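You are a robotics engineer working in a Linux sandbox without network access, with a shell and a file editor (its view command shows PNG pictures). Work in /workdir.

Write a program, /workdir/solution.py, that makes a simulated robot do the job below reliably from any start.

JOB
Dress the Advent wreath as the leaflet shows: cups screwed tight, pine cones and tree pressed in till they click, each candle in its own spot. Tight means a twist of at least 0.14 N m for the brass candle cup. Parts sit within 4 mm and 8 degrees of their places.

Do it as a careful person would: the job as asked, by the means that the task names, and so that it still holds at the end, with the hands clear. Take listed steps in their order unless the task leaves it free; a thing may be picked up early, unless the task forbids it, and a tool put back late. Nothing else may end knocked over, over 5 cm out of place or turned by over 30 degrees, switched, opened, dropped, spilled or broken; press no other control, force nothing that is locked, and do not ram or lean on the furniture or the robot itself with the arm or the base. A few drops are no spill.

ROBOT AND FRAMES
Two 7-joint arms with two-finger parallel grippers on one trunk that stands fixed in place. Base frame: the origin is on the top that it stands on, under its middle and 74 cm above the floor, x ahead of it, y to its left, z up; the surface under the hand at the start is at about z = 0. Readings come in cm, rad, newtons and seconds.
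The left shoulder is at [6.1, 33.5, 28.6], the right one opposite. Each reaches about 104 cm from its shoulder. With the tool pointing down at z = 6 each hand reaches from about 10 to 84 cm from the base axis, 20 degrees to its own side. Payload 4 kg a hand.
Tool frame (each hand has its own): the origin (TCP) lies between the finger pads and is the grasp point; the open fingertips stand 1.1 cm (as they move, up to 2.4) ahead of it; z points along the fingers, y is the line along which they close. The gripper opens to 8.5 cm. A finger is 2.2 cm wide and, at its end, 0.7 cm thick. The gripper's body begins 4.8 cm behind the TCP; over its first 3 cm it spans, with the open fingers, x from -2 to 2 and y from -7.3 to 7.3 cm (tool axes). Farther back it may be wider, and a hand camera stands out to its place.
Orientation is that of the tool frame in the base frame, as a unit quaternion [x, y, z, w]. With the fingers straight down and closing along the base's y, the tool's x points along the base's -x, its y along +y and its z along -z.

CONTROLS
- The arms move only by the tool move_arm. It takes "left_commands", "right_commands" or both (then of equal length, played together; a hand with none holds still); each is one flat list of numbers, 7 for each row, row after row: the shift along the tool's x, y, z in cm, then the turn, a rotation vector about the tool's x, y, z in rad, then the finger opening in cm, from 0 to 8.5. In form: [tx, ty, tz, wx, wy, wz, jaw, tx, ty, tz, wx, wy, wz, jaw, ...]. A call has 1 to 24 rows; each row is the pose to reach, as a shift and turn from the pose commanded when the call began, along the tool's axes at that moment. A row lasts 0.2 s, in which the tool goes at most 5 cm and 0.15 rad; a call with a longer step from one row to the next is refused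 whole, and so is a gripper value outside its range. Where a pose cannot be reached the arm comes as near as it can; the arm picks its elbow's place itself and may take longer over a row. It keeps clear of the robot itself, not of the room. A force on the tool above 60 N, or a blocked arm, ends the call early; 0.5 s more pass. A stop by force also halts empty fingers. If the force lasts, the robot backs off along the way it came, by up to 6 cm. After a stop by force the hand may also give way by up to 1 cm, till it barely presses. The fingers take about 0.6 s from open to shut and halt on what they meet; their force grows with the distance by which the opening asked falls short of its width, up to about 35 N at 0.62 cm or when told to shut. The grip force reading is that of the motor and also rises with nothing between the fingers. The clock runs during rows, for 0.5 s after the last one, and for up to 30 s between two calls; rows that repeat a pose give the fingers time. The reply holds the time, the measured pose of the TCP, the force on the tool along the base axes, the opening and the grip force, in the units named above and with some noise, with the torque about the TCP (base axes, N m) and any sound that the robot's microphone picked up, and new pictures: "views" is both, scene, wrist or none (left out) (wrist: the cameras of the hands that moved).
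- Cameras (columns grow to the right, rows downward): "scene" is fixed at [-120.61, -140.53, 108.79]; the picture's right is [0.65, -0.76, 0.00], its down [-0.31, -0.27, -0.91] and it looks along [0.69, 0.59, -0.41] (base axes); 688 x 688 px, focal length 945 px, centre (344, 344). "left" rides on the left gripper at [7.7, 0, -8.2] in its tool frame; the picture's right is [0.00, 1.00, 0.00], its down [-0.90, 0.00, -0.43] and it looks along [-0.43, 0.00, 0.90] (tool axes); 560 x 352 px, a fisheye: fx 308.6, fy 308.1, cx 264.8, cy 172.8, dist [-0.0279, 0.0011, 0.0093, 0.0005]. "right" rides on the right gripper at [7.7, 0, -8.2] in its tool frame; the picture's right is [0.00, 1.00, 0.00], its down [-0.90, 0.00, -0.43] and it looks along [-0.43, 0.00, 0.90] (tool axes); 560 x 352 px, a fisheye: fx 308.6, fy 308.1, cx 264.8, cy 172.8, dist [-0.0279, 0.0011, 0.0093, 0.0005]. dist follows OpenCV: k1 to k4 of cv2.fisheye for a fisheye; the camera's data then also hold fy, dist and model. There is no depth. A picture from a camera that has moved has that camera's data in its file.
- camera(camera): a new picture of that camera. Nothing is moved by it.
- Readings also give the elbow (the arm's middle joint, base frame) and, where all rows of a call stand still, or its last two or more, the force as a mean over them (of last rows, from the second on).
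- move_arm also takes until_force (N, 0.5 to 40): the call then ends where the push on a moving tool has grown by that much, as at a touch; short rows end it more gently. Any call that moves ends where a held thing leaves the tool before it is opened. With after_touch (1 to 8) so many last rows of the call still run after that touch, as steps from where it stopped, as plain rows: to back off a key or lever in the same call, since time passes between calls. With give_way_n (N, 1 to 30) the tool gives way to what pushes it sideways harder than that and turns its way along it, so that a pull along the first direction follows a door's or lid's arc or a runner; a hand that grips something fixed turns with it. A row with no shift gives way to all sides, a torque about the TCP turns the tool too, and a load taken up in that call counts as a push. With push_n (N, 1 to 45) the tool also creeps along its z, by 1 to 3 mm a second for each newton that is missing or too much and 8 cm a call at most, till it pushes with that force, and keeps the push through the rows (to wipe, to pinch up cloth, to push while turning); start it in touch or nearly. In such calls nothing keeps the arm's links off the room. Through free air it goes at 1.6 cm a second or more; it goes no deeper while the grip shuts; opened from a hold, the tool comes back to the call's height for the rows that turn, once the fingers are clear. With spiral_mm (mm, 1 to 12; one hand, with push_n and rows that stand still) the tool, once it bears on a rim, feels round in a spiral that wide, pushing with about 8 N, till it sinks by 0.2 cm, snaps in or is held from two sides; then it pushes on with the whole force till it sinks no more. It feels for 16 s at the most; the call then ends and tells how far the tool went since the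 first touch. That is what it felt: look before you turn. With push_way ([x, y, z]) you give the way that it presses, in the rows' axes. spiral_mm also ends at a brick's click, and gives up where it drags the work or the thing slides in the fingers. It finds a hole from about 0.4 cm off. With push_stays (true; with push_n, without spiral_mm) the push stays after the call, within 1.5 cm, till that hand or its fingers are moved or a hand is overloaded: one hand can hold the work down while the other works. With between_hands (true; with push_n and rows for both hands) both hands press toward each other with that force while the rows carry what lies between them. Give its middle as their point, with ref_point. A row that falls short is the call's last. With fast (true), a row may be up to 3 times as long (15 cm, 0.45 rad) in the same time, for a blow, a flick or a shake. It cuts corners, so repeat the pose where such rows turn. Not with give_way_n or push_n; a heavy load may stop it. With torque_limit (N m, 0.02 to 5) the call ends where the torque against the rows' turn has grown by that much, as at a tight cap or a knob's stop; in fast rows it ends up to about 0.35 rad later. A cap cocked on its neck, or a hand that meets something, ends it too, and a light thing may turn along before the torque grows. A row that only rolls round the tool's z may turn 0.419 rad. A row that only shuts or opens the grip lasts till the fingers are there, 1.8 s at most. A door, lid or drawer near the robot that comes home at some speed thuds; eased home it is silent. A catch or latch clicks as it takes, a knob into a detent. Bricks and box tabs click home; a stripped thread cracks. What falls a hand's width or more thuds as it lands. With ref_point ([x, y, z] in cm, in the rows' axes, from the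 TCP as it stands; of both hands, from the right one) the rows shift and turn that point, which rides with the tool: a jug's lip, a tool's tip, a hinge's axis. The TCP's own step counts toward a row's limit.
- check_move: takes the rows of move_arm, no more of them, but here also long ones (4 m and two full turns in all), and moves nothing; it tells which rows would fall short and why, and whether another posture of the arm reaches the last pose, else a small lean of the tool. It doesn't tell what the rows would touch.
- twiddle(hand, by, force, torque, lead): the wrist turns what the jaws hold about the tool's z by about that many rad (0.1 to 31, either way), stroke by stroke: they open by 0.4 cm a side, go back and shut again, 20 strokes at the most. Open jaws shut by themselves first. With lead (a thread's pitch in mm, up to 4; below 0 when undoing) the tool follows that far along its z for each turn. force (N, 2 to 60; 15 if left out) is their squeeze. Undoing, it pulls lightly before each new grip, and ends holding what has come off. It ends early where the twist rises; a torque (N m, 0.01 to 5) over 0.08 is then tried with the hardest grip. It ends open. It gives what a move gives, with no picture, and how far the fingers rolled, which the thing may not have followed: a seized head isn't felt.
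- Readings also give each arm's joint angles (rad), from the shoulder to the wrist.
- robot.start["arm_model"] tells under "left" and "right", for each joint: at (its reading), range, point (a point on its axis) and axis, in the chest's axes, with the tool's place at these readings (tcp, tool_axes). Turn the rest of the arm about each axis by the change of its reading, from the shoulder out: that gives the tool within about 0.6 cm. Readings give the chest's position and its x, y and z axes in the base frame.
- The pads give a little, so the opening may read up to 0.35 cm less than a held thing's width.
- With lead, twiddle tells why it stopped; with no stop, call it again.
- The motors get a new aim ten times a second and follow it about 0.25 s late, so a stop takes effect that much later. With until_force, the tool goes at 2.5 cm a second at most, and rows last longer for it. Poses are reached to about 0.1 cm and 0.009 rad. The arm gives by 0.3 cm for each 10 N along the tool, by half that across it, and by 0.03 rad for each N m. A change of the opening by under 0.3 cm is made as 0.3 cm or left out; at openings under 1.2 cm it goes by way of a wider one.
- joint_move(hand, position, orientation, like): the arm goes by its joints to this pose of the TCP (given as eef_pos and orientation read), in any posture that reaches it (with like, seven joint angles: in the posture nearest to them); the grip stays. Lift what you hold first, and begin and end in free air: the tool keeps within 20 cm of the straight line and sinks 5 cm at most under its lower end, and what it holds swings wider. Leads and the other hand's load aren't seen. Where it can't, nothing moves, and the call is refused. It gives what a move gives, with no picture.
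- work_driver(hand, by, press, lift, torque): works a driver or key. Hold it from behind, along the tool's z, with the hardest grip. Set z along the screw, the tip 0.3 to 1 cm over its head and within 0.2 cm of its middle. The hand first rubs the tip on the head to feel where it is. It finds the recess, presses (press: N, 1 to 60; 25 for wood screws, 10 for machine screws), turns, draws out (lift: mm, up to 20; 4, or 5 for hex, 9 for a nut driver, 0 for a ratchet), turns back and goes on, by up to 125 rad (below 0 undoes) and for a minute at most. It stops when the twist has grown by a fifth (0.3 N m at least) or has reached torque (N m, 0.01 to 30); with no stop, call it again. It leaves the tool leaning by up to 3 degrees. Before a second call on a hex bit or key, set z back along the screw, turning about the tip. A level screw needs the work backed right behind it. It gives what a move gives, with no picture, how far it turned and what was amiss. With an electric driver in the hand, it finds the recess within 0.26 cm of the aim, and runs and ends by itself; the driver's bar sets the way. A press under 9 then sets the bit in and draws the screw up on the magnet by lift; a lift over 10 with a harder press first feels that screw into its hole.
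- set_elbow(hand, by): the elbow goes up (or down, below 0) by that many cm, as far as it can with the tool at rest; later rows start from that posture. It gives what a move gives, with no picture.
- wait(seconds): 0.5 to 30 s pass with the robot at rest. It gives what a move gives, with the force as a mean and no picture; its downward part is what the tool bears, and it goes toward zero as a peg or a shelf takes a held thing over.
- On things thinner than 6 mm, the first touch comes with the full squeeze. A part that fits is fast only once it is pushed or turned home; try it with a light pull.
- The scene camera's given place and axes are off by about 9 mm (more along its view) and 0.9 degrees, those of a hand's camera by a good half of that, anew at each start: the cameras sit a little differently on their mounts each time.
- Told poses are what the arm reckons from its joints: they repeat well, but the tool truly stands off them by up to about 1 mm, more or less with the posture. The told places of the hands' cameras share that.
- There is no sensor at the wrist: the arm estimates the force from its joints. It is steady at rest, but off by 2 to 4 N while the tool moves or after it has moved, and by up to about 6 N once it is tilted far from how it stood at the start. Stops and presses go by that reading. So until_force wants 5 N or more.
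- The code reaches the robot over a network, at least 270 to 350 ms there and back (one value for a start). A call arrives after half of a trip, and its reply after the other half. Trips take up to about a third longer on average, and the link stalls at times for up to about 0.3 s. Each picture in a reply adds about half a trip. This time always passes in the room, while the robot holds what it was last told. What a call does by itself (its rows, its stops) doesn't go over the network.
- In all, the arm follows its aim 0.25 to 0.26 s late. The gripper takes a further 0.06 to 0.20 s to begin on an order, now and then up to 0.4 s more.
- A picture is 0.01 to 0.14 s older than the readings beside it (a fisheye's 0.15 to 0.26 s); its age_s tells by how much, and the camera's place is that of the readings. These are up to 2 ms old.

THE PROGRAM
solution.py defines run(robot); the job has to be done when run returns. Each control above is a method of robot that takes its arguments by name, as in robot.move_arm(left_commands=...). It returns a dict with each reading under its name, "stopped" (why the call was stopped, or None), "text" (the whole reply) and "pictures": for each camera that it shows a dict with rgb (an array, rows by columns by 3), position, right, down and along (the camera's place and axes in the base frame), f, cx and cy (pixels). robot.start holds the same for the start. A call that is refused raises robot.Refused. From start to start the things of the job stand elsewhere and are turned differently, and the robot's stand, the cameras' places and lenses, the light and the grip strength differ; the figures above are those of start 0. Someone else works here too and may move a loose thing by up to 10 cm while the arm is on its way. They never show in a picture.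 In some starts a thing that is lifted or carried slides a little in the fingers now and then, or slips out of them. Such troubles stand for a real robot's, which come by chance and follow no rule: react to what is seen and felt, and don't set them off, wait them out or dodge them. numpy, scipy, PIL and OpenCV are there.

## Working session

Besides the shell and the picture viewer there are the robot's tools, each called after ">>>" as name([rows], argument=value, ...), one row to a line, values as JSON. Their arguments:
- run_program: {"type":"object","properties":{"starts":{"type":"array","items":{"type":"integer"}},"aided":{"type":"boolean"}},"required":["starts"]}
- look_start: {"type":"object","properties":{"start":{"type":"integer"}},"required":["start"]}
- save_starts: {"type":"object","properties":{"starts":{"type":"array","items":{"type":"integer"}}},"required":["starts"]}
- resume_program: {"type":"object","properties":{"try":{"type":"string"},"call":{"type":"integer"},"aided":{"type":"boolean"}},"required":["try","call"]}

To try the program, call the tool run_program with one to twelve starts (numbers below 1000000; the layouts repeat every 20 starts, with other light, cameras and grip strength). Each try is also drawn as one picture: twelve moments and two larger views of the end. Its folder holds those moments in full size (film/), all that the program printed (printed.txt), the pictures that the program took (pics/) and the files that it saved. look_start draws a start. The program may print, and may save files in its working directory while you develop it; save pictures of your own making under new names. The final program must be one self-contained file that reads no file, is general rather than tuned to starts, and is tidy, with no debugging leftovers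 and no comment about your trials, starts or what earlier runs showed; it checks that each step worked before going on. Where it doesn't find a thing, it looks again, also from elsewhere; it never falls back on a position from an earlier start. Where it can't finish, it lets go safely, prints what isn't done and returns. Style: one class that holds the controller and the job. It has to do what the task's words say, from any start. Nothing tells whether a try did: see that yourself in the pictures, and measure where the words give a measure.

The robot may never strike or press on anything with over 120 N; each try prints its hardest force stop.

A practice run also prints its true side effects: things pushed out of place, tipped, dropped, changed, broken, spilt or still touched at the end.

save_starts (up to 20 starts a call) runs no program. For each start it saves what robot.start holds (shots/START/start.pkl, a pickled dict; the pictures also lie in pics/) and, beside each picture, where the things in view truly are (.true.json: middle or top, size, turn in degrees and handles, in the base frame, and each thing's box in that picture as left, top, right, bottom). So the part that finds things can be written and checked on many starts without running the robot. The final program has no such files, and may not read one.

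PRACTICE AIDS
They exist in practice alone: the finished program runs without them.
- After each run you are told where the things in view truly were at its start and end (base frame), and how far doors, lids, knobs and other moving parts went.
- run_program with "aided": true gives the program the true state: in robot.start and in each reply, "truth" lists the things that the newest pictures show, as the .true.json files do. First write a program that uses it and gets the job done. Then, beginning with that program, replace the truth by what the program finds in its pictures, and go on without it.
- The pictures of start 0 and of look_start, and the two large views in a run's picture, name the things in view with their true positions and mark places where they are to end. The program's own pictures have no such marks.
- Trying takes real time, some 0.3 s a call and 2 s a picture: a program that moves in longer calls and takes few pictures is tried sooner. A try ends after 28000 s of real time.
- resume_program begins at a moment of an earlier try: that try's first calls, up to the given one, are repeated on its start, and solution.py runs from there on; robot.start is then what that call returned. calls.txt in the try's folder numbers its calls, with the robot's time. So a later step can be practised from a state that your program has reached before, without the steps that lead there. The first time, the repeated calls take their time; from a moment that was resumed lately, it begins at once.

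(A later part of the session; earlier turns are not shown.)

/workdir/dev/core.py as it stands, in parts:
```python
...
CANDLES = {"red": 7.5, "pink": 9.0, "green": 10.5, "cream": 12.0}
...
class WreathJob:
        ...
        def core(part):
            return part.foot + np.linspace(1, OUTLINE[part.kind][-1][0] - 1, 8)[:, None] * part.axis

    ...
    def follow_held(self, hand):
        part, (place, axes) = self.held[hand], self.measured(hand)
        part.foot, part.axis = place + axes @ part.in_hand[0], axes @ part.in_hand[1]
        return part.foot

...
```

```bash
cd /workdir && sed -n 720,1100p dev/core.py
```

```text
                found.append(dark @ np.argwhere(inside)[:, ::-1] / dark.sum())
        return np.reshape(found, (-1, 2))

    def empty_holes(self):
        return [angle for kind, angle in self.to_do() if kind in PEGGED]

    def hole_matches(self, views, within):
        """The wreath's holes as seen: each a view, a place on the wreath and a pixel."""
        matches = []
        for view in views:
            pixels = self.holes(view, PLATE_TOP)
            points = self.at_height(view, pixels, PLATE_TOP)
            for angle in self.empty_holes():
                off = np.linalg.norm(points - self.spot(angle, PLATE_TOP), axis=1)
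                if off.min(initial=99) < within:
                    matches.append((view, angle, pixels[off.argmin()]))
        return matches

    def hole_misses(self, matches, wreath):
        return np.ravel([self.project(view, self.spot(angle, PLATE_TOP, wreath)) - pixel for view, angle, pixel in matches])

    def set_wreath(self, wreath):
        self.wreath = wreath
        for part in self.parts:
            if part.step:
                part.foot, part.axis = self.spot(part.step[1], HOME[part.kind]), UP

    def find_wreath(self, views):
        """Roughly, as a ring of fir round a wooden plate with a red bow at its rim."""
        def stencils(ahead, aside):
            out = np.hypot(ahead, aside)
            return np.abs(out - 12) < 1.4, np.abs(out - 12) < 1.4, out < 9.5, (np.abs(ahead - 14) < 1.3) & (np.abs(aside) < 3.5)

        votes = self.votes(views, GRID + 3.5 * UP)
        layers = votes["fir"], votes["fir"], 1 - votes["fir"] - votes["table"], votes["red"] + votes["pink"]
        wreath, score = best_match(layers, stencils, range(0, 360, 5))
        self.log("find_wreath", wreath, score)
        if score < .5:
            raise RuntimeError("the wreath is not to be seen")
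        self.set_wreath(wreath)

    def calibrate(self, hand, views):
        """Fit the camera's mount, and the wreath's place, to the holes in these views and from several sides."""
        self.use(hand)
        middle, views = self.spot(None, 0), [view for view in views if view.hand == hand]
        for turn, height in ((-2.0, 24), (-1.3, 13), (0, 13), (1.3, 13), (2.0, 24)):
            yaw = self.bearing(hand, middle) + turn
            self.travel(hand, np.r_[middle - heading(yaw) + height * UP, yaw, 0])
            views.append(self.look(hand))
        matches = self.hole_matches(views, 2.5)
        if len(matches) < 10:
            raise RuntimeError("the wreath's holes are not to be seen")

        def misses(x):
            self.mount[hand] = x[:6]
            return np.r_[self.hole_misses(matches, x[6:]), x[:3] / 2, x[3:6] / .04]

        fit = least_squares(misses, np.r_[self.mount[hand], self.wreath], loss="soft_l1", f_scale=.5, x_scale="jac")
        self.log("calibrate", hand, len(matches), fit.x, "rms", np.std(fit.fun))
        if np.median(np.abs(fit.fun)) > .8:
            self.mount[hand] = np.zeros(6)
            raise RuntimeError("the views of the wreath's holes do not agree")
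        self.mount[hand], self.wreath = fit.x[:6], fit.x[6:]
        self.calibrated.add(hand)

    def track_wreath(self, views, within):
        """Correct the wreath's place by its holes and the parts fixed on it; tells whether they were seen."""
        fixed = [part for part in self.parts if part.step and part.kind not in CANDLES]
        freedom = TWISTS[[0, 1, 5]] * np.c_[[within, within, within / 10]]
        score, twist = self.fit(fixed, views, freedom, self.spot(None, 0), within)
        self.set_wreath(self.wreath + twist[[0, 1, 5]] * (score > .3))
        matches, before = self.hole_matches(views, .5 + within), self.wreath
        if score <= .3 and len(matches) < 2:
            self.log("wreath unseen", len(matches), score)
            return False
        stiffness = np.array([1, 1, 8]) * (8 if score > .3 else .3)
        fit = least_squares(lambda x: np.r_[self.hole_misses(matches, x), (x - before) * stiffness], before, loss="soft_l1")
        self.set_wreath(fit.x)
        self.log("wreath", len(matches), "score", score, "twist", twist[[0, 1, 5]], "holes", fit.x - before, self.wreath)
        return True

    # ---------------------------------------------------------------- finding the rest

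    def find_surroundings(self, views):
        """The table's edges, the leaflet that leans on it, and the two boards."""
        def leaflet(ahead, aside):
            wide, end = np.abs(aside) < 20.5, np.abs(np.abs(aside) - 23) < 1.6
            return wide & (np.abs(ahead - 1.5) < 1.5), wide & (np.abs(ahead + 1.5) < 1.5), end & (np.abs(ahead - 1) < 2)

        def board(ahead, aside):
            out = np.maximum(np.abs(ahead), np.abs(aside))
            return np.abs(out - 12) < 1.5, np.abs(out - 15.5) < 1.5, out < 13

        votes = self.votes(views, GRID)
        table, paper = votes["table"], votes["tree"] + votes["cream"]
        xs, ys = GRID[(table > .5).sum(axis=1) > 12, 0, 0], GRID[0, (table > .5).sum(axis=0) > 12, 1]
        self.bounds = far, right, left = xs.max() + 2, ys.min() - 2, ys.max() + 2
        self.leaflet, score = best_match((paper, 1 - paper, table), leaflet, range(-40, 41, 2))
        x, y, yaw = self.leaflet
        sheet = [(x, y, 0) + aside * heading(yaw + np.pi / 2) + up * leaning(yaw, .5)
                 for aside in np.arange(-21, 21.1, 1.5) for up in np.arange(0, 30.1, 1.5)]
        walls = [np.mgrid[far:far + 1, right:left:2.5, 2:45:2.5], np.mgrid[0:far:2.5, left:left + 1, 2:45:2.5],
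                 np.mgrid[0:far:2.5, right - 4:right - 3, 2:20:2.5]]
        self.surroundings = np.vstack([sheet, *(wall.reshape(3, -1).T for wall in walls)])
        self.log("leaflet", self.leaflet, score, "bounds", self.bounds)
        votes = self.votes(views, GRID + BOARD_TOP * UP)
        wood, allowed = votes["board"] + .5 * votes["plate"], np.abs(GRID[..., 1] - (left + right) / 2) < (left - right) / 2
        self.boards = []
        for _ in range(2):
            for other in (self.wreath, *self.boards):
                allowed &= np.hypot(*seen_from(other, GRID)) > 22
            place, score = best_match((wood, 1 - wood, wood), board, range(-45, 46, 3), allowed)
            self.log("board", place, score)
            if score > .5:
                self.boards.append(place)

    def find_sockets(self, views):
        """The empty peg holes in the boards."""
        holes = np.vstack([self.at_height(view, self.holes(view, BOARD_TOP), BOARD_TOP) for view in views])
        holes = holes[self.floor(holes) == BOARD_TOP]
        same = np.linalg.norm(holes[:, None] - holes, axis=2) < .6
        self.sockets = [np.median(holes[row], axis=0) for i, row in enumerate(same) if row.sum() > 1 and row.argmax() == i]
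        self.log("sockets", *self.sockets)

    def in_the_open(self, points, margin=2):
        """Which points lie over the table, and not behind the leaflet or the arms' posts."""
        (far, right, left), (x, y, z) = self.bounds, np.moveaxis(points, -1, 0)
        ahead, aside = seen_from(self.leaflet, points)
        behind = (ahead > .55 * z) & (np.abs(aside) < 22 + .5 * np.maximum(ahead, 0))
        for arm in self.arm.values():
            behind |= np.hypot(np.maximum(x - arm.shoulder[0], 0), y - arm.shoulder[1]) < 6.5
        return (x > margin) & (x < far - margin) & (y > right + margin) & (y < left - margin) & ~behind

    def standing(self, kind, point, views, within):
        """The best fit of a part that stands upright near a point, on what is under it or in a hole."""
        floor, fits = self.floor(point[None])[0], []
        holes = [self.spot(angle, HOME["cone"]) for angle in self.empty_holes()]
        for sunk in {SOCKET[kind], SOCKET[kind] if kind in PEGGED else 0}:
            part = new_part(kind, np.r_[point[:2], floor - sunk], UP, sunk)
            part.score = self.fit([part], views, TWISTS[:2], part.foot, within)[0]
            if sunk and floor != BOARD_TOP and all(np.linalg.norm(hole - part.foot) > .6 for hole in holes):
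                part.score = 0
            fits.append(part)
        return max(fits, key=lambda part: part.score)

    def fit_freely(self, part, views, within):
        freedom = np.vstack([TWISTS[:3], np.c_[np.zeros((2, 3)), .4 * across(part.axis)]])
        part.score = self.fit([part], views, freedom, middle_of(part), within)[0]
        return part

    def any_way_up(self, kind, point, views, guesses=()):
        """The best fit of a part with its middle near a point, taken as standing where that fits about as well."""
        half = OUTLINE[kind][-1][0] / 2
        axes = [UP, -UP] + [leaning(yaw, lean) for yaw in np.radians(range(0, 360, 45)) for lean in (.8, 1.7)]
        axes = [axis for axis in axes if kind == "cup" or axis[2] > -.8]
        fits = sorted((self.fit_freely(new_part(kind, point - half * axis, axis), views, 1.2) for axis in axes),
                      key=lambda part: -part.score)[:2]
        fits += [new_part(kind, part.foot + 2 * half * part.axis, -part.axis) for part in fits if part.axis[2] < .8]
        best = max((self.fit_freely(part, views, .6) for part in (*fits, *guesses)), key=lambda part: part.score)
        upright = self.standing(kind, middle_of(best), views, .7)
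        self.log("  any_way_up", kind, best.foot, best.axis, best.score, "upright", upright.score)
        if upright.score + .06 * (abs(best.axis[2]) > .9) <= best.score:
            return best
        upright.score = max(upright.score, best.score)
        return upright

    def best_views(self, views, point, count):
        clear = [view for view in views if not sample(self.hidden(view), self.project(view, point + 1.5 * circle(UP, 4)), 1).any()]
        return sorted(clear, key=lambda view: np.linalg.norm(view.place - point))[:count]

    def seeds(self, volume, points, count):
        """The middles of the strongest blobs of votes."""
        volume, seeds = ndimage.gaussian_filter(volume, .6), []
        while len(seeds) < count and volume.max() > .3:
            peak = np.unravel_index(volume.argmax(), volume.shape)
            distance = np.linalg.norm(points[..., :2] - points[peak][:2], axis=-1)
            labels = ndimage.label((volume > .75 * volume[peak]) & (distance < 8), np.ones((3, 3, 3)))[0]
            blob = labels == labels[peak]
            seeds.append(np.average(points[blob], axis=0, weights=volume[blob] ** 4))
            volume[:, ndimage.binary_dilation(blob.any(axis=0), iterations=2)] = 0
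        return seeds

    def missing(self, kind):
        return sum(step[0] == kind for step in STEPS) - sum(part.kind == kind for part in self.parts)

    def admit(self, candidates, least):
        """Take on the best candidates that are still wanted and overlap no other part."""
        def core(part):
            return part.foot + np.linspace(1, OUTLINE[part.kind][-1][0] - 1, 8)[:, None] * part.axis

        for part in sorted(candidates, key=lambda part: -part.score):
            apart = all(cKDTree(core(other)).query(core(part))[0].min() > 1.4 for other in self.parts)
            if part.score > least and self.missing(part.kind) and apart and self.in_the_open(middle_of(part), -1):
                self.parts.append(part)

    def find_parts(self, views):
        """The loose parts: first those upright in their boards, then the others in any pose."""
        points = GRID + np.arange(1, 9, 1.3)[:, None, None, None] * UP
        votes = self.votes(views, points, against_table=True)

        def away_from(things, distance):
            return cKDTree(np.vstack(things)).query(points, distance_upper_bound=distance)[0] > distance

        def seeds(kind, spare):
            known = [surface(OUTLINE[part.kind], part.foot, part.axis) for part in self.parts]
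            volume = votes[kind] * free * away_from([self.fixtures, *known], 1.6)
            if kind in ("red", "pink", "cup"):
                volume *= away_from([self.posts() if kind == "cup" else self.bow()], 1.2)
            return [(seed, self.best_views(views, seed, 5)) for seed in self.seeds(volume, points, self.missing(kind) + spare)]

        free = self.in_the_open(points) & (points[..., 2] > self.floor(points) + .3)
        self.admit([self.standing(kind, seed, near, 1.0) for kind in OUTLINE if self.missing(kind)
                    for seed, near in seeds(kind, 2) if self.floor(seed[None])[0] == BOARD_TOP], .45)
        for part in self.parts:
            part.examined = True
        self.admit([self.any_way_up(kind, seed, near) for kind in OUTLINE if self.missing(kind)
                    for seed, near in seeds(kind, 2)], .25)
        self.log("parts", *(f"\n      {p.kind} {p.foot} {p.axis} {p.score:.2f} {p.examined}" for p in self.parts if not p.step))

    def survey(self, count):
        """Look the table over with both hands, each time from somewhat different places."""
        views, vary = [], (0, 1, -1)[count % 3]
        for hand in HANDS:
            self.use(hand)
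            self.rise_to(hand, 30)
            self.stay(hand, jaw=8.5)
            for pose in self.mirrored(hand, np.add(SURVEY, (vary, -2 * abs(vary), 0, .35 * vary, 0))):
                if self.cross(hand, pose) or not self.arrived(hand, pose, 3.0):
                    raise RuntimeError(f"the {hand} hand was held up while it looked round")
                views.append(self.look(hand))
            self.table[hand] = table_tint(views[-len(SURVEY):])
        self.find_wreath(views)
        for hand in reversed(HANDS):
            if hand not in self.calibrated:
                self.calibrate(hand, views)
        self.track_wreath(views, .8)
        self.find_surroundings(views)
        self.find_sockets(views)
        self.parts = [part for part in self.parts if part.step]
        self.parts = [part for part in self.parts
                      if part.kind not in CANDLES or self.stands_home(part, self.best_views(views, middle_of(part), 5))]
        self.find_parts(views)

    def examine(self, part):
        """Look at a part closely from three sides; gives it as it is seen there."""
        middle, obstacles = middle_of(part), self.obstacles()
        for hand, distance in product(sorted(HANDS, key=lambda hand: -self.arm[hand].side * (middle[1] - 5)), (25, 31, 37)):
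            poses = [self.looking_at(middle, self.bearing(hand, middle) + turn, distance, .35) for turn in np.arange(-2, 2.1, .25)]
            poses = [pose for pose in poses if (self.ease(hand, pose, 7, obstacles, 3) or 0) > .9]
            if len(poses) > 1 and poses[-1][3] - poses[0][3] > 1.4:
                break
        else:
            raise RuntimeError(f"the {name_of(part.kind)} lies where it cannot be seen closely")
        self.use(hand)
        self.jaw[hand], views = 7.0, []
        for pose in (poses[0], poses[len(poses) // 2], poses[-1]):
            self.travel(hand, pose)
            views.append(self.look(hand))
        self.parts = [other for other in self.parts if other is not part]
        best = self.any_way_up(part.kind, middle, views, [part])
        self.log("examined", part.kind, best.foot, best.axis, best.score)
        if best.score < .23:
            raise RuntimeError(f"the {name_of(part.kind)} is not where it seemed to be")
        best.examined = True
        self.parts.append(best)
        return best

    def locate(self, hand, part, within):
        """Correct a part's place, a leaning one's only across the view; tells whether it is still there."""
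        seen = new_part(part.kind, part.foot, part.axis, part.sunk)
        freedom = TWISTS[:2] if lean_of(part) < .01 else [np.r_[self.measured(hand)[1][:, 1], 0, 0, 0]]
        score, twist = self.fit([seen], [self.look(hand)], freedom, part.foot, within)
        self.log("locate", part.kind, score, twist[:2])
        near = np.linalg.norm(twist) < 2.5 * within
        if near and score > .24:
            part.foot = seen.foot
        return near and score > .11

    # ---------------------------------------------------------------- planning a grasp

    def holding_pose(self, in_hand, foot, yaw, lean=0.0):
        """The pose in which a held part has its foot at a place and leans toward yaw by so much."""
        own_foot, axis = in_hand
        tilt = wrap(lean - np.arctan2(axis[0], -axis[2]))
        return np.r_[foot - tool_axes(yaw, tilt) @ own_foot, yaw, tilt]

    def best_seating(self, hand, in_hand, gap, goals, obstacles):
        """Of goals, each a foot, a yaw and a lean, the one that suits the hand best: its merit and the goal."""
        rated = []
        for goal in goals:
            pose = self.holding_pose(in_hand, *goal)
            ease = self.ease(hand, pose, gap + .6, obstacles, 5) if abs(pose[4]) < 1.25 else None
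            if ease is not None:
                rated.append((ease - tilt_cost(pose[4]), goal))
        return max(rated, key=lambda pair: pair[0], default=None)

    def upright_at(self, foot):
        return [(foot, yaw, 0) for yaw in np.radians(range(0, 360, 15))]

    def grasps(self, part, hands, square):
        """The pinches that hold a part, cheapest first. In a square one the fingers close across its axis."""
        (heights, most), toward = GRIPS[part.kind], np.arctan2(part.axis[1], part.axis[0])
        lean, turned = round(lean_of(part), 3), Rotation.from_rotvec(toward * UP).as_matrix()
        yaws = np.radians(range(0, 360, 180 if square and abs(part.axis[2]) < .99 else 15))
        tilts = np.radians(np.arange(-67.5, 68, 7.5) if square else range(-45, 46, 15))
        wedges = part.sunk and part.kind in PEGGED
        options = [(tilt_cost(tilt) * (4 if wedges else 1) + .7 * heights.index(height) + most - past
                    + max(0, np.linalg.norm((part.foot - self.arm[hand].shoulder)[:2]) - 48) / 8, hand, height, past, tilt)
                   for hand, height, past, tilt in product(hands, heights, np.arange(most, -.1, -.3), tilts)]
        for (cost, hand, height, past, tilt), yaw in product(sorted(options), yaws):
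            held = pinch(part.kind, lean, height, past, yaw, tilt)
            if held and held[2] < (2 if square else 4):
                yield SimpleNamespace(cost=cost, hand=hand, height=height, width=held[1], risk=held[2],
                                      offset=np.r_[turned @ held[0], toward + yaw, tilt])

    def grasp_pose(self, part, grasp):
        return np.r_[part.foot, 0, 0] + grasp.offset

    def repeats(self, pose):
        """How many grasps at about this pose have been tried."""
        off = self.tried_poses - pose
        return np.exp(-(off[:, :3] ** 2).sum(axis=1) - (np.sin(off[:, 3]) / .3) ** 2 - (off[:, 4] / .2) ** 2).sum()

    def plan_grasp(self, part, obstacles, goals=None, hands=HANDS, seatings=None):
        """The best grasp with which a part can be taken up, and brought to one of the goals if any are given."""
        seatings, best = {} if seatings is None else seatings, None
        for grasp in self.grasps(part, hands, square=bool(goals)):
            if best and 3.2 - grasp.cost < best.merit:
                break
            if best and 3.2 - grasp.cost - grasp.risk < best.merit:
                continue
            pose = self.grasp_pose(part, grasp)
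            place, axes = frame_of(pose)
            in_hand = (part.foot - place) @ axes, part.axis @ axes
            key = (grasp.hand, *np.round(np.ravel(in_hand), 1))
            if not seatings.get(key, True) or not self.reaches(grasp.hand, pose):
                continue
            if self.room((place, axes), grasp.width, obstacles) < 0:
                continue
            for grasp.spare in (1.8, 1.0, .5):
                ease = self.ease(grasp.hand, pose, grasp.width + grasp.spare, obstacles, 6)
                if ease is not None:
                    break
            else:
                continue
            if key not in seatings:
                seatings[key] = self.best_seating(grasp.hand, in_hand, grasp.width, goals, obstacles) if goals else (1.6, None)
            if seatings[key]:
                grasp.merit = ease + seatings[key][0] + grasp.spare - 1.8 - grasp.cost - grasp.risk - self.repeats(pose)
                if not best or grasp.merit > best.merit:
                    best, grasp.goal = grasp, seatings[key][1]
        return best

    def seat_goals(self, part, angle):
        """The part upright in its seat. One that is pressed in from the top need not be held all the way down."""
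        return self.upright_at(self.spot(angle, (ENTERED if part.kind in PEGGED and lean_of(part) > .3 else HOME)[part.kind]))

    def free_spots(self, obstacles):
        """Flat places well apart, with room all round them and at a handy distance from a shoulder."""
        points = GRID[self.in_the_open(GRID[..., None, :] + 9 * circle(UP, 8)).all(axis=2)]
        points[:, 2] = self.floor(points)
        level = (self.floor(points[:, None] + 6.5 * circle(UP, 12)) == points[:, 2:]).all(axis=1)
        room = cKDTree(obstacles[:, :2]).query(points[:, :2])[0]
        reach = np.min([np.linalg.norm((points - arm.shoulder)[:, :2], axis=1) for arm in self.arm.values()], axis=0)
        merit = np.minimum(room, 11) - np.abs(reach - 42) / 4 - np.maximum(reach - 50, 0) / 2 - points[:, 2] / 2
        merit[~level | (points[:, 2] == PLATE_TOP)] -= 20
        spots = []
        while len(spots) < 2 or len(spots) < 6 and merit.max() > 2:
            spots.append(points[merit.argmax()])
            merit[np.linalg.norm(points - spots[-1], axis=1) < 8] = -99
        return spots

    def plan_stopover(self, part, angle, obstacles):
        """The best grasp that brings a part to rest in a board's hole or on a free spot, better posed for its seat."""
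        sockets = [goal for socket in self.sockets for goal in self.upright_at(socket - SOCKET[part.kind] * UP)]
        grasp = part.kind in PEGGED and sockets and self.plan_grasp(part, obstacles, sockets)
        plans, spots, seatings = [], self.free_spots(obstacles), {}
        if grasp:
            grasp.merit += 2
            plans.append(grasp)
        for lean in RESTS[part.kind]:
```

```bash
cd /workdir && sed -n 1100,1466p dev/core.py
```

```text
        for lean in RESTS[part.kind]:
            if any(plan.merit > -1 for plan in plans):
                break
            rated = []
            for spot, yaw in product(spots, np.radians(range(0, 360, 30))):
                there = new_part(part.kind, resting_foot(part.kind, leaning(yaw, lean), spot), leaning(yaw, lean))
                onward = lean and self.plan_grasp(there, obstacles, self.seat_goals(there, angle), seatings=seatings)
                if onward or lean < lean_of(part) - .3:
                    rated.append((onward.merit if onward else -3 * bool(lean), there.foot, yaw))
            best = max((merit for merit, _, _ in rated), default=0)
            goals = [goal for merit, foot, yaw in rated if merit > best - 1
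                     for goal in ((foot, yaw, lean), (foot, yaw + np.pi, -lean))]
            grasp = goals and self.plan_grasp(part, obstacles, goals)
            self.log("stopovers", lean, len(goals), best, grasp and grasp.merit)
            if grasp:
                grasp.merit = min(grasp.merit, best)
                plans.append(grasp)
        return max(plans, key=lambda grasp: grasp.merit, default=None)

    # ---------------------------------------------------------------- handling

    def follow_held(self, hand):
        part, (place, axes) = self.held[hand], self.measured(hand)
        part.foot, part.axis = place + axes @ part.in_hand[0], axes @ part.in_hand[1]
        return part.foot

    def forget(self, hand):
        self.parts = [part for part in self.parts if part is not self.held[hand]]
        self.held[hand] = None

    def check_grip(self, hand):
        if self.held[hand] and self.gap(hand) < .5 or "left the tool" in (self.now["stopped"] or ""):
            self.log("LOST", self.held[hand] and self.held[hand].kind)
            self.forget(hand)
            raise RuntimeError(f"a part slipped out of the {hand} hand")

    def check_held(self, view):
        """See whether the held part has slid or turned in the fingers."""
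        part, (place, axes) = self.held[view.hand], view.tool
        freedom = [np.r_[.4 * UP, 0, 0, 0], np.r_[.1 * np.cross(axes[:, 1], UP), 0, 0, 0], np.r_[.04 * axes[:, 1], 0, 0, 0],
                   np.r_[0, 0, 0, .05 * axes[:, 1]], np.r_[0, 0, 0, .03 * np.cross(axes[:, 1], UP)]]
        before = part.foot
        score = self.fit([part], [view], freedom, part.foot + part.grasp.height * part.axis, .35)[0]
        self.log("held", part.kind, score, (part.foot - before) @ axes, part.axis @ axes)
        if score > .25 and np.linalg.norm(part.foot - before) > .28:
            part.in_hand = (part.foot - place) @ axes, part.axis @ axes
        self.follow_held(view.hand)

    def close_on(self, part, grasp):
        """Go down round a part, looking on the way, and shut the fingers on it."""
        hand, width = grasp.hand, grasp.width
        self.jaw[hand] = width + grasp.spare
        self.travel(hand, above(self.grasp_pose(part, grasp), 6))
        grasp.tare = self.load(hand)
        if not self.locate(hand, part, .5):
            raise RuntimeError(f"the {name_of(part.kind)} is no longer in its place")
        pose = self.grasp_pose(part, grasp)
        if self.move(hand, np.r_[pose[:2], self.pose(hand)[2], pose[3:]], pose, step=.5, until_force=10):
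            raise RuntimeError(f"the hand met something on its way to the {name_of(part.kind)}")
        self.locate(hand, part, .25)
        pose = self.grasp_pose(part, grasp)
        self.settle(hand, pose)
        self.stay(hand, jaw=0)
        self.log("gripped", self.gap(hand), "at", pose)
        if not width - .7 < self.gap(hand) < width + .6:
            self.stay(hand, jaw=max(width, self.gap(hand)) + 1.5)
            raise RuntimeError(f"the fingers did not close on the {name_of(part.kind)} as they should")
        place, axes = self.measured(hand)
        part.grasp, part.origin = grasp, self.pose(hand)
        squared = (1, abs(part.axis @ axes[:, 1]) > .15, 1)
        part.in_hand = (part.foot - place) @ axes * squared, part.axis @ axes * squared
        self.held[hand] = part

    def pick(self, part, grasp):
        """Take a part up. Out of a hole it is eased in short pulls, and left there if its board comes with it."""
        self.log("plan", part.kind, part.foot, part.axis, {k: np.round(v, 2).tolist() if k not in ("hand", "goal") else v for k, v in vars(grasp).items()})
        hand = grasp.hand
        self.tried_poses = np.vstack([self.tried_poses, self.grasp_pose(part, grasp)])
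        self.use(hand)
        self.close_on(part, grasp)
        sunk, part.sunk = part.sunk, 0
        for rise in (.5, .5, .5, 1.4, -.4) if sunk else (2.5,):
            self.shift(hand, rise * UP, step=1.0)
            self.check_grip(hand)
        self.log("LIFT", part.kind, hand, sunk, self.load(hand), grasp.tare)
        if sunk and self.load(hand) > max(grasp.tare, -.5) + 3.4:
            self.move(hand, part.origin, step=.3, until_force=12)
            self.release(hand)
            raise RuntimeError(f"the {name_of(part.kind)} sticks in its board")

    def release(self, hand):
        self.follow_held(hand)
        self.held[hand].examined = False
        self.held[hand] = None
        self.stay(hand, jaw=self.gap(hand) + .7)
        self.shift(hand, 6 * UP, step=2.0)

    def set_down(self, hand, pose):
        """Lower the held part to a pose till it bears, and let it go."""
        self.travel(hand, above(pose, 4))
        self.move(hand, above(pose, -.8), step=.3, until_force=6)
        self.check_grip(hand)
        if self.pose(hand)[2] > pose[2] + 1.0 and abs(pose[4]) < .3:
            self.press(hand, 10, 2, spiral_mm=4)
        self.release(hand)

    def touch_top(self, hand, point, obstacles):
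        """Come down on a point with shut fingers; tells whether something was felt there."""
        tip = fingertip(0) * UP, -UP
        goals = [(point, yaw, lean) for yaw in np.radians(range(0, 360, 15)) for lean in (0, -.4, .4)]
        seating = self.best_seating(hand, tip, 0, goals, obstacles)
        if not seating:
            return False
        pose = self.holding_pose(tip, *seating[1])
        self.travel(hand, above(pose, 3))
        self.stay(hand, jaw=0)
        return bool(self.move(hand, above(pose, -.6), step=.2, until_force=6))

    def drag(self, part):
        """Shift a part that no grasp can get at, with shut fingers on top of it, to where there is more room."""
        obstacles = self.obstacles(but=part)
        points, near = surface(OUTLINE[part.kind], part.foot, part.axis, .4), cKDTree(obstacles)
        ways = circle(UP, 18)
        moved = points + ways[:, None, None] * np.c_[1:4][:, None]
        room = np.where(moved[..., 2] > self.floor(moved) - .3, np.minimum(near.query(moved)[0], 1.5), -3)
        way = ways[np.argmax(room.mean(axis=(1, 2)) + self.chance.normal(0, .035, len(ways)))]
        aim = middle_of(part) + self.chance.normal(0, .8) * part.axis
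        top = points[np.argmax(points[:, 2] - .3 * np.linalg.norm(points - aim, axis=1))]
        hand = HANDS[int(top[1] < 0)]
        self.use(hand)
        self.log("drag", part.kind, top, way)
        if self.touch_top(hand, top, obstacles):
            self.shift(hand, -.15 * UP)
            self.shift(hand, 3.5 * way, step=.4, until_force=9)
        self.shift(hand, 5 * UP, step=2.0)
        part.examined = False

    def clear_away(self, part, grasp):
        """Lift a part out of an awkward place and lay it on a free spot, across the arm's line."""
        self.pick(part, grasp)
        hand, (own_foot, axis), tilt = grasp.hand, part.in_hand, grasp.offset[4]
        poses, obstacles = [], self.obstacles()
        for spot, turn in product(self.free_spots(obstacles), np.arange(-2.6, 2.7, .2)):
            bearing, far = self.bearing(hand, spot), np.linalg.norm(spot - middle_of(part))
            axes = tool_axes(bearing + turn, tilt)
            pose = np.r_[resting_foot(part.kind, axes @ axis, spot) - axes @ own_foot, bearing + turn, tilt]
            ease = self.ease(hand, pose, grasp.width + .7, obstacles, 4)
            if ease is not None:
                poses.append((ease - abs(heading(bearing) @ axes @ axis) - abs(far - 15) / 20, pose))
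        self.set_down(hand, max(poses, key=lambda pair: pair[0], default=(0, part.origin))[1])

    def turn_over(self, part, grasp):
        self.pick(part, grasp)
        foot, yaw, lean = grasp.goal
        if part.kind in PEGGED and not lean:
            self.insert(grasp.hand, lambda: (foot + SOCKET[part.kind] * UP, yaw))
            self.release(grasp.hand)
        else:
            self.set_down(grasp.hand, self.holding_pose(part.in_hand, foot, yaw, lean))

    def ways_on(self, part, angle):
        """What can be done with a loose part: each way a merit, an action, and the grasp that it needs."""
        obstacles = self.obstacles(but=part)
        direct = self.plan_grasp(part, obstacles, self.seat_goals(part, angle))
        ways = [(direct.merit, self.pick, direct)] if direct else []
        if direct and (direct.merit > -2 or lean_of(part) < .3):
            return ways
        anyhow = self.plan_grasp(part, obstacles)
        stopover = (direct or anyhow) and self.plan_stopover(part, angle, obstacles)
        if anyhow:
            ways.append((min(anyhow.merit, 0) / 2 - 5, self.clear_away, anyhow))
        if stopover:
            ways.append((stopover.merit - 1.5, self.turn_over, stopover))
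        return ways + [(-8, self.drag)]

    def fetch(self, kind, angle):
        """Take up a part of this kind so that it can go into its seat; gives the hand that holds it."""
        for _ in range(7):
            loose = [part for part in self.parts if part.kind == kind and not part.step]
            if not loose:
                raise RuntimeError(f"no loose {name_of(kind)} is to be seen")
            part = min(loose, key=lambda part: (part.axis[2] > .99, np.linalg.norm(part.foot[:2] - self.wreath[:2])))
            if not part.examined:
                part = self.examine(part)
            ways = self.ways_on(part, angle)
            self.log("ways", *(f"{way[1].__name__} {way[0]:.1f}" for way in ways))
            _, action, *grasp = max(ways, key=lambda way: way[0] - self.tried_ways[kind, angle, way[1]])
            self.tried_ways[kind, angle, action] += 1
            action(part, *grasp)
            if action == self.pick:
                return grasp[0].hand
        raise RuntimeError(f"the {name_of(kind)} could not be brought into a pose to work from")

    def sight_seat(self, hand, angle):
        """Bring the held part over its seat and look at both; gives the seat's mouth and the yaw to come from."""
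        part = self.held[hand]
        goals = self.upright_at(self.spot(angle, HOME[part.kind]))
        seating = self.best_seating(hand, part.in_hand, self.gap(hand), goals, self.obstacles())
        yaw = (seating[1] if seating else part.grasp.goal)[1]
        over = self.holding_pose(part.in_hand, self.spot(angle, MOUTH[part.kind] + 6), yaw)
        for pose in (over, *(np.r_[self.spot(angle, max(z, over[2] + 2)), yaw, 0] for z in (18, 25))):
            self.travel(hand, pose)
            view = self.look(hand)
            self.check_held(view)
            if self.track_wreath([view], .5):
                return self.spot(angle, MOUTH[part.kind]), yaw
        raise RuntimeError("the wreath is no longer in its place")

    def feel_in(self, hand, mouth, yaw, spiral):
        """Lower the held part into a mouth, feeling round if it bears on the rim; tells whether it is in."""
        part = self.held[hand]
        entered, home = (mouth[2] - MOUTH[part.kind] + heights[part.kind] for heights in (ENTERED, HOME))

        def over(height):
            return self.holding_pose(part.in_hand, mouth + height * UP, yaw)

        if not self.arrived(hand, over(5), 3.0):
            self.travel(hand, over(6))
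        self.move(hand, over(1.3), step=1.5)
        self.check_grip(hand)
        self.check_held(self.look(hand))
        self.move(hand, over(.6))
        self.settle(hand, over(.6))
        self.heard = ""
        self.move(hand, above(self.pose(hand), home - mouth[2] - 1.1), step=.15, until_force=6)
        self.check_grip(hand)
        self.log("touch", self.follow_held(hand), mouth, self.now[hand + "_wrist_force"], self.heard)
        if self.follow_held(hand)[2] > entered - .15:
            self.press(hand, 10, 2, spiral_mm=spiral)
            self.check_grip(hand)
        return "snap" in self.heard or home - .4 < self.follow_held(hand)[2] < entered

    def insert(self, hand, find_mouth):
        for spiral in (4, 6, 8):
            if self.feel_in(hand, *find_mouth(), spiral):
                return
            self.shift(hand, 3 * UP, step=1.0)
            self.check_grip(hand)
        raise RuntimeError(f"the {name_of(self.held[hand].kind)} did not find its seat")

    # ---------------------------------------------------------------- the steps

    def screw_tight(self, hand):
        """Turn the cup down its thread till the twist tells that it is tight."""
        part = self.held[hand]
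        if abs(self.pose(hand)[4]) > .03 or part.grasp.width > 3.2:
            self.release(hand)
            part.axis = UP
            grasp = self.plan_grasp(part, self.obstacles(but=part), self.upright_at(part.foot), [hand])
            if not grasp or abs(grasp.offset[4]) > .03:
                raise RuntimeError("there is no room to turn the cup")
            self.close_on(part, grasp)
        self.held[hand] = None
        rolled, tight = 0, False
        for _ in range(4):
            stopped = self.call("twiddle", hand, hand=hand, by=25, lead=1.0, torque=TIGHT)
            rolled += self.now["fingers rolled"]
            tight = "rose to the torque" in (stopped or "")
            self.log("twiddle", rolled, stopped, self.measured(hand)[0], self.heard)
            if tight:
                break
        if tight and rolled < 12:
            tight = False
            self.call("twiddle", hand, hand=hand, by=-abs(rolled) - 3, lead=-1.0, torque=2 * TIGHT)
            self.stay(hand, jaw=self.gap(hand) + .7)
        self.jaw[hand] = self.gap(hand)
        self.shift(hand, 6 * UP, step=2.0)
        if not tight:
            raise RuntimeError("the cup did not run down its thread")

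    def click_in(self, hand, angle):
        """Push the part home in the grip, and if it does not click, with shut fingers on its top."""
        part = self.held[hand]
        if "snap" not in self.heard:
            self.press(hand, 17, 6)
        self.release(hand)
        if "snap" in self.heard:
            return
        top = self.spot(angle, HOME[part.kind] + OUTLINE[part.kind][-1][0])
        if self.touch_top(hand, top, self.obstacles(but=part)):
            for force in (20, 30, 44):
                if "snap" in self.heard or self.press(hand, force, 6) or not self.arrived(hand, top + fingertip(0) * UP, 1.5):
                    break
        self.shift(hand, 4 * UP, step=2.0)
        if "snap" not in self.heard:
            raise RuntimeError(f"the {name_of(part.kind)} did not click")

    def push_down(self, hand):
        """Push the candle to the bottom of its cup."""
        part = self.held[hand]
        for force in (8, 15):
            self.press(hand, force, 6)
            if self.follow_held(hand)[2] < HOME[part.kind] + .4:
                self.release(hand)
                return
        self.shift(hand, 3 * UP, step=1.0)
        raise RuntimeError(f"the {name_of(part.kind)} did not go down in its cup")

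    def install(self, kind, angle):
        hand = self.fetch(kind, angle)
        part = self.held[hand]
        self.insert(hand, lambda: self.sight_seat(hand, angle))
        if kind == "cup":
            self.screw_tight(hand)
        elif kind in CANDLES:
            self.push_down(hand)
        else:
            self.click_in(hand, angle)
        part.step, part.sunk = (kind, angle), MOUTH[kind] - HOME[kind]
        self.set_wreath(self.wreath)
        view = self.look(hand)
        self.track_wreath([view], .4)
        if kind in CANDLES and not self.stands_home(part, [view]):
            part.step = None
            raise RuntimeError(f"the {name_of(kind)} is not to be seen in its cup")

    def stands_home(self, part, views):
        seen = new_part(part.kind, part.foot, UP, part.sunk)
        score, twist = self.fit([seen], views, TWISTS[:5] * np.c_[[.1, .1, .3, .05, .05]], part.foot, .4)
        self.log("home", part.kind, score, twist)
        return score > .12 and abs(twist[2]) < .7 and lean_of(seen) < .2

    def to_do(self):
        return [step for step in STEPS if all(part.step != step for part in self.parts)]

    def let_go(self):
        """Put what a hand holds back where it was taken from, and lift the hands clear."""
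        for hand in HANDS:
            if self.held[hand]:
                try:
                    self.set_down(hand, self.held[hand].origin)
                except (RuntimeError, self.robot.Refused):
                    if self.held[hand]:
                        self.move(hand, above(self.pose(hand), -self.pose(hand)[2]), step=.4, until_force=6)
                        self.release(hand)
            self.rise_to(hand, 22)

    def run(self):
        """Look round and do what is left to do, till a look finds all done."""
        for hand in HANDS:
            self.rise_to(hand, 33)
            self.swing(hand, self.posture(hand, self.mirrored(hand, SURVEY[0])))
        for count in range(12):
            try:
                self.survey(count)
                if not self.to_do():
                    break
                for step in self.to_do():
                    self.log("STEP", step)
                    self.install(*step)
            except (RuntimeError, ValueError, self.robot.Refused) as trouble:
                print("Looking again:", trouble)
                self.log("TROUBLE", trouble)
                self.let_go()
        for hand in HANDS:
            try:
                self.park(hand)
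            except (RuntimeError, self.robot.Refused):
                self.rise_to(hand, 30)
        if self.to_do():
            print("Not done:", ", ".join(name_of(kind) for kind, _ in self.to_do()))
        else:
            print("The wreath is dressed.")


def run(robot):
    WreathJob(robot).run()
```

```bash
cd /workdir && cp dev/core.py dev/core_v10.py && cat dev/ed.py && python3 - <<'E'
s=open('dev/core.py').read()
old='''        return "snap" in self.heard or home - .4 < self.follow_held(hand)[2] < entered
'''
new='''        lowest = home - (.9 if part.kind in CANDLES else .4)
        return "snap" in self.heard or lowest < self.follow_held(hand)[2] < entered
'''
assert s.count(old)==1
open('dev/core.py','w').write(s.replace(old,new))
E
awk 'length>120 && !/self.log/{print FILENAME":"FNR": "$0}' dev/core.py
```

```text
P='/workdir/dev/core.py'
s=open(P).read()
def rep(a,b):
    global s
    assert s.count(a)==1,(s.count(a),a)
    s=s.replace(a,b)
def block(a,b,new):
    global s
    assert s.count(a)==1,(s.count(a),a)
    i=s.index(a); j=s.index(b,i); s=s[:i]+new+s[j:]
def save(): open(P,'w').write(s); compile(s,P,'exec')
dev/core.py:43:          **{name: ((tall - 2.6, tall / 2, tall - 4.5, 2.5, tall - 1.6, 1.3, .4), 1.4) for name, tall in CANDLES.items()}}
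dev/core.py:245:     weight = np.exp((scores - scores.max()) / .015) * (np.abs(turn) < .4)[:, None, None] * (np.abs(shift).max(axis=2) < 4)
dev/core.py:247:     return np.r_[np.einsum("kij,ijx->x", weight, GRID[..., :2]), angles[k] + weight.sum(axis=(1, 2)) @ turn], scores.max()
dev/core.py:337:         return abs(q[0]) < 2.4 and .3 < q[3] < 2.43 and abs(q[4]) < 2.2 and .2 < q[5] < 1.95 and abs(q[6]) < 2.95 and elbow_out < 14
dev/core.py:375:             frames[:0] = [(place + (frames[0][0] - place) * share, axes @ Rotation.from_rotvec(turn * share).as_matrix())
dev/core.py:512:             room = min(self.room(self.frame_at(hand, q), gap, obstacles, self.held[hand]) for q in self.arc(hand, *corners, .04))
dev/core.py:699:         return 100 * ((self.project(edge.view, moved) - self.project(edge.view, edge.points)) * edge.normals).sum(axis=2)
dev/core.py:739:         return np.ravel([self.project(view, self.spot(angle, PLATE_TOP, wreath)) - pixel for view, angle, pixel in matches])
dev/core.py:751:             return np.abs(out - 12) < 1.4, np.abs(out - 12) < 1.4, out < 9.5, (np.abs(ahead - 14) < 1.3) & (np.abs(aside) < 3.5)
dev/core.py:796:         fit = least_squares(lambda x: np.r_[self.hole_misses(matches, x), (x - before) * stiffness], before, loss="soft_l1")
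dev/core.py:826:         wood, allowed = votes["board"] + .5 * votes["plate"], np.abs(GRID[..., 1] - (left + right) / 2) < (left - right) / 2
dev/core.py:841:         self.sockets = [np.median(holes[row], axis=0) for i, row in enumerate(same) if row.sum() > 1 and row.argmax() == i]
dev/core.py:887:         clear = [view for view in views if not sample(self.hidden(view), self.project(view, point + 1.5 * circle(UP, 4)), 1).any()]
dev/core.py:928:             return [(seed, self.best_views(views, seed, 5)) for seed in self.seeds(volume, points, self.missing(kind) + spare)]
dev/core.py:966:         for hand, distance in product(sorted(HANDS, key=lambda hand: -self.arm[hand].side * (middle[1] - 5)), (25, 31, 37)):
dev/core.py:967:             poses = [self.looking_at(middle, self.bearing(hand, middle) + turn, distance, .35) for turn in np.arange(-2, 2.1, .25)]
dev/core.py:1027:                     + max(0, np.linalg.norm((part.foot - self.arm[hand].shoulder)[:2]) - 48) / 8, hand, height, past, tilt)
dev/core.py:1066:                 seatings[key] = self.best_seating(grasp.hand, in_hand, grasp.width, goals, obstacles) if goals else (1.6, None)
dev/core.py:1075:         return self.upright_at(self.spot(angle, (ENTERED if part.kind in PEGGED and lean_of(part) > .3 else HOME)[part.kind]))
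dev/core.py:1139:         freedom = [np.r_[.4 * UP, 0, 0, 0], np.r_[.1 * np.cross(axes[:, 1], UP), 0, 0, 0], np.r_[.04 * axes[:, 1], 0, 0, 0],
dev/core.py:1382:                 if "snap" in self.heard or self.press(hand, force, 6) or not self.arrived(hand, top + fingertip(0) * UP, 1.5):
```

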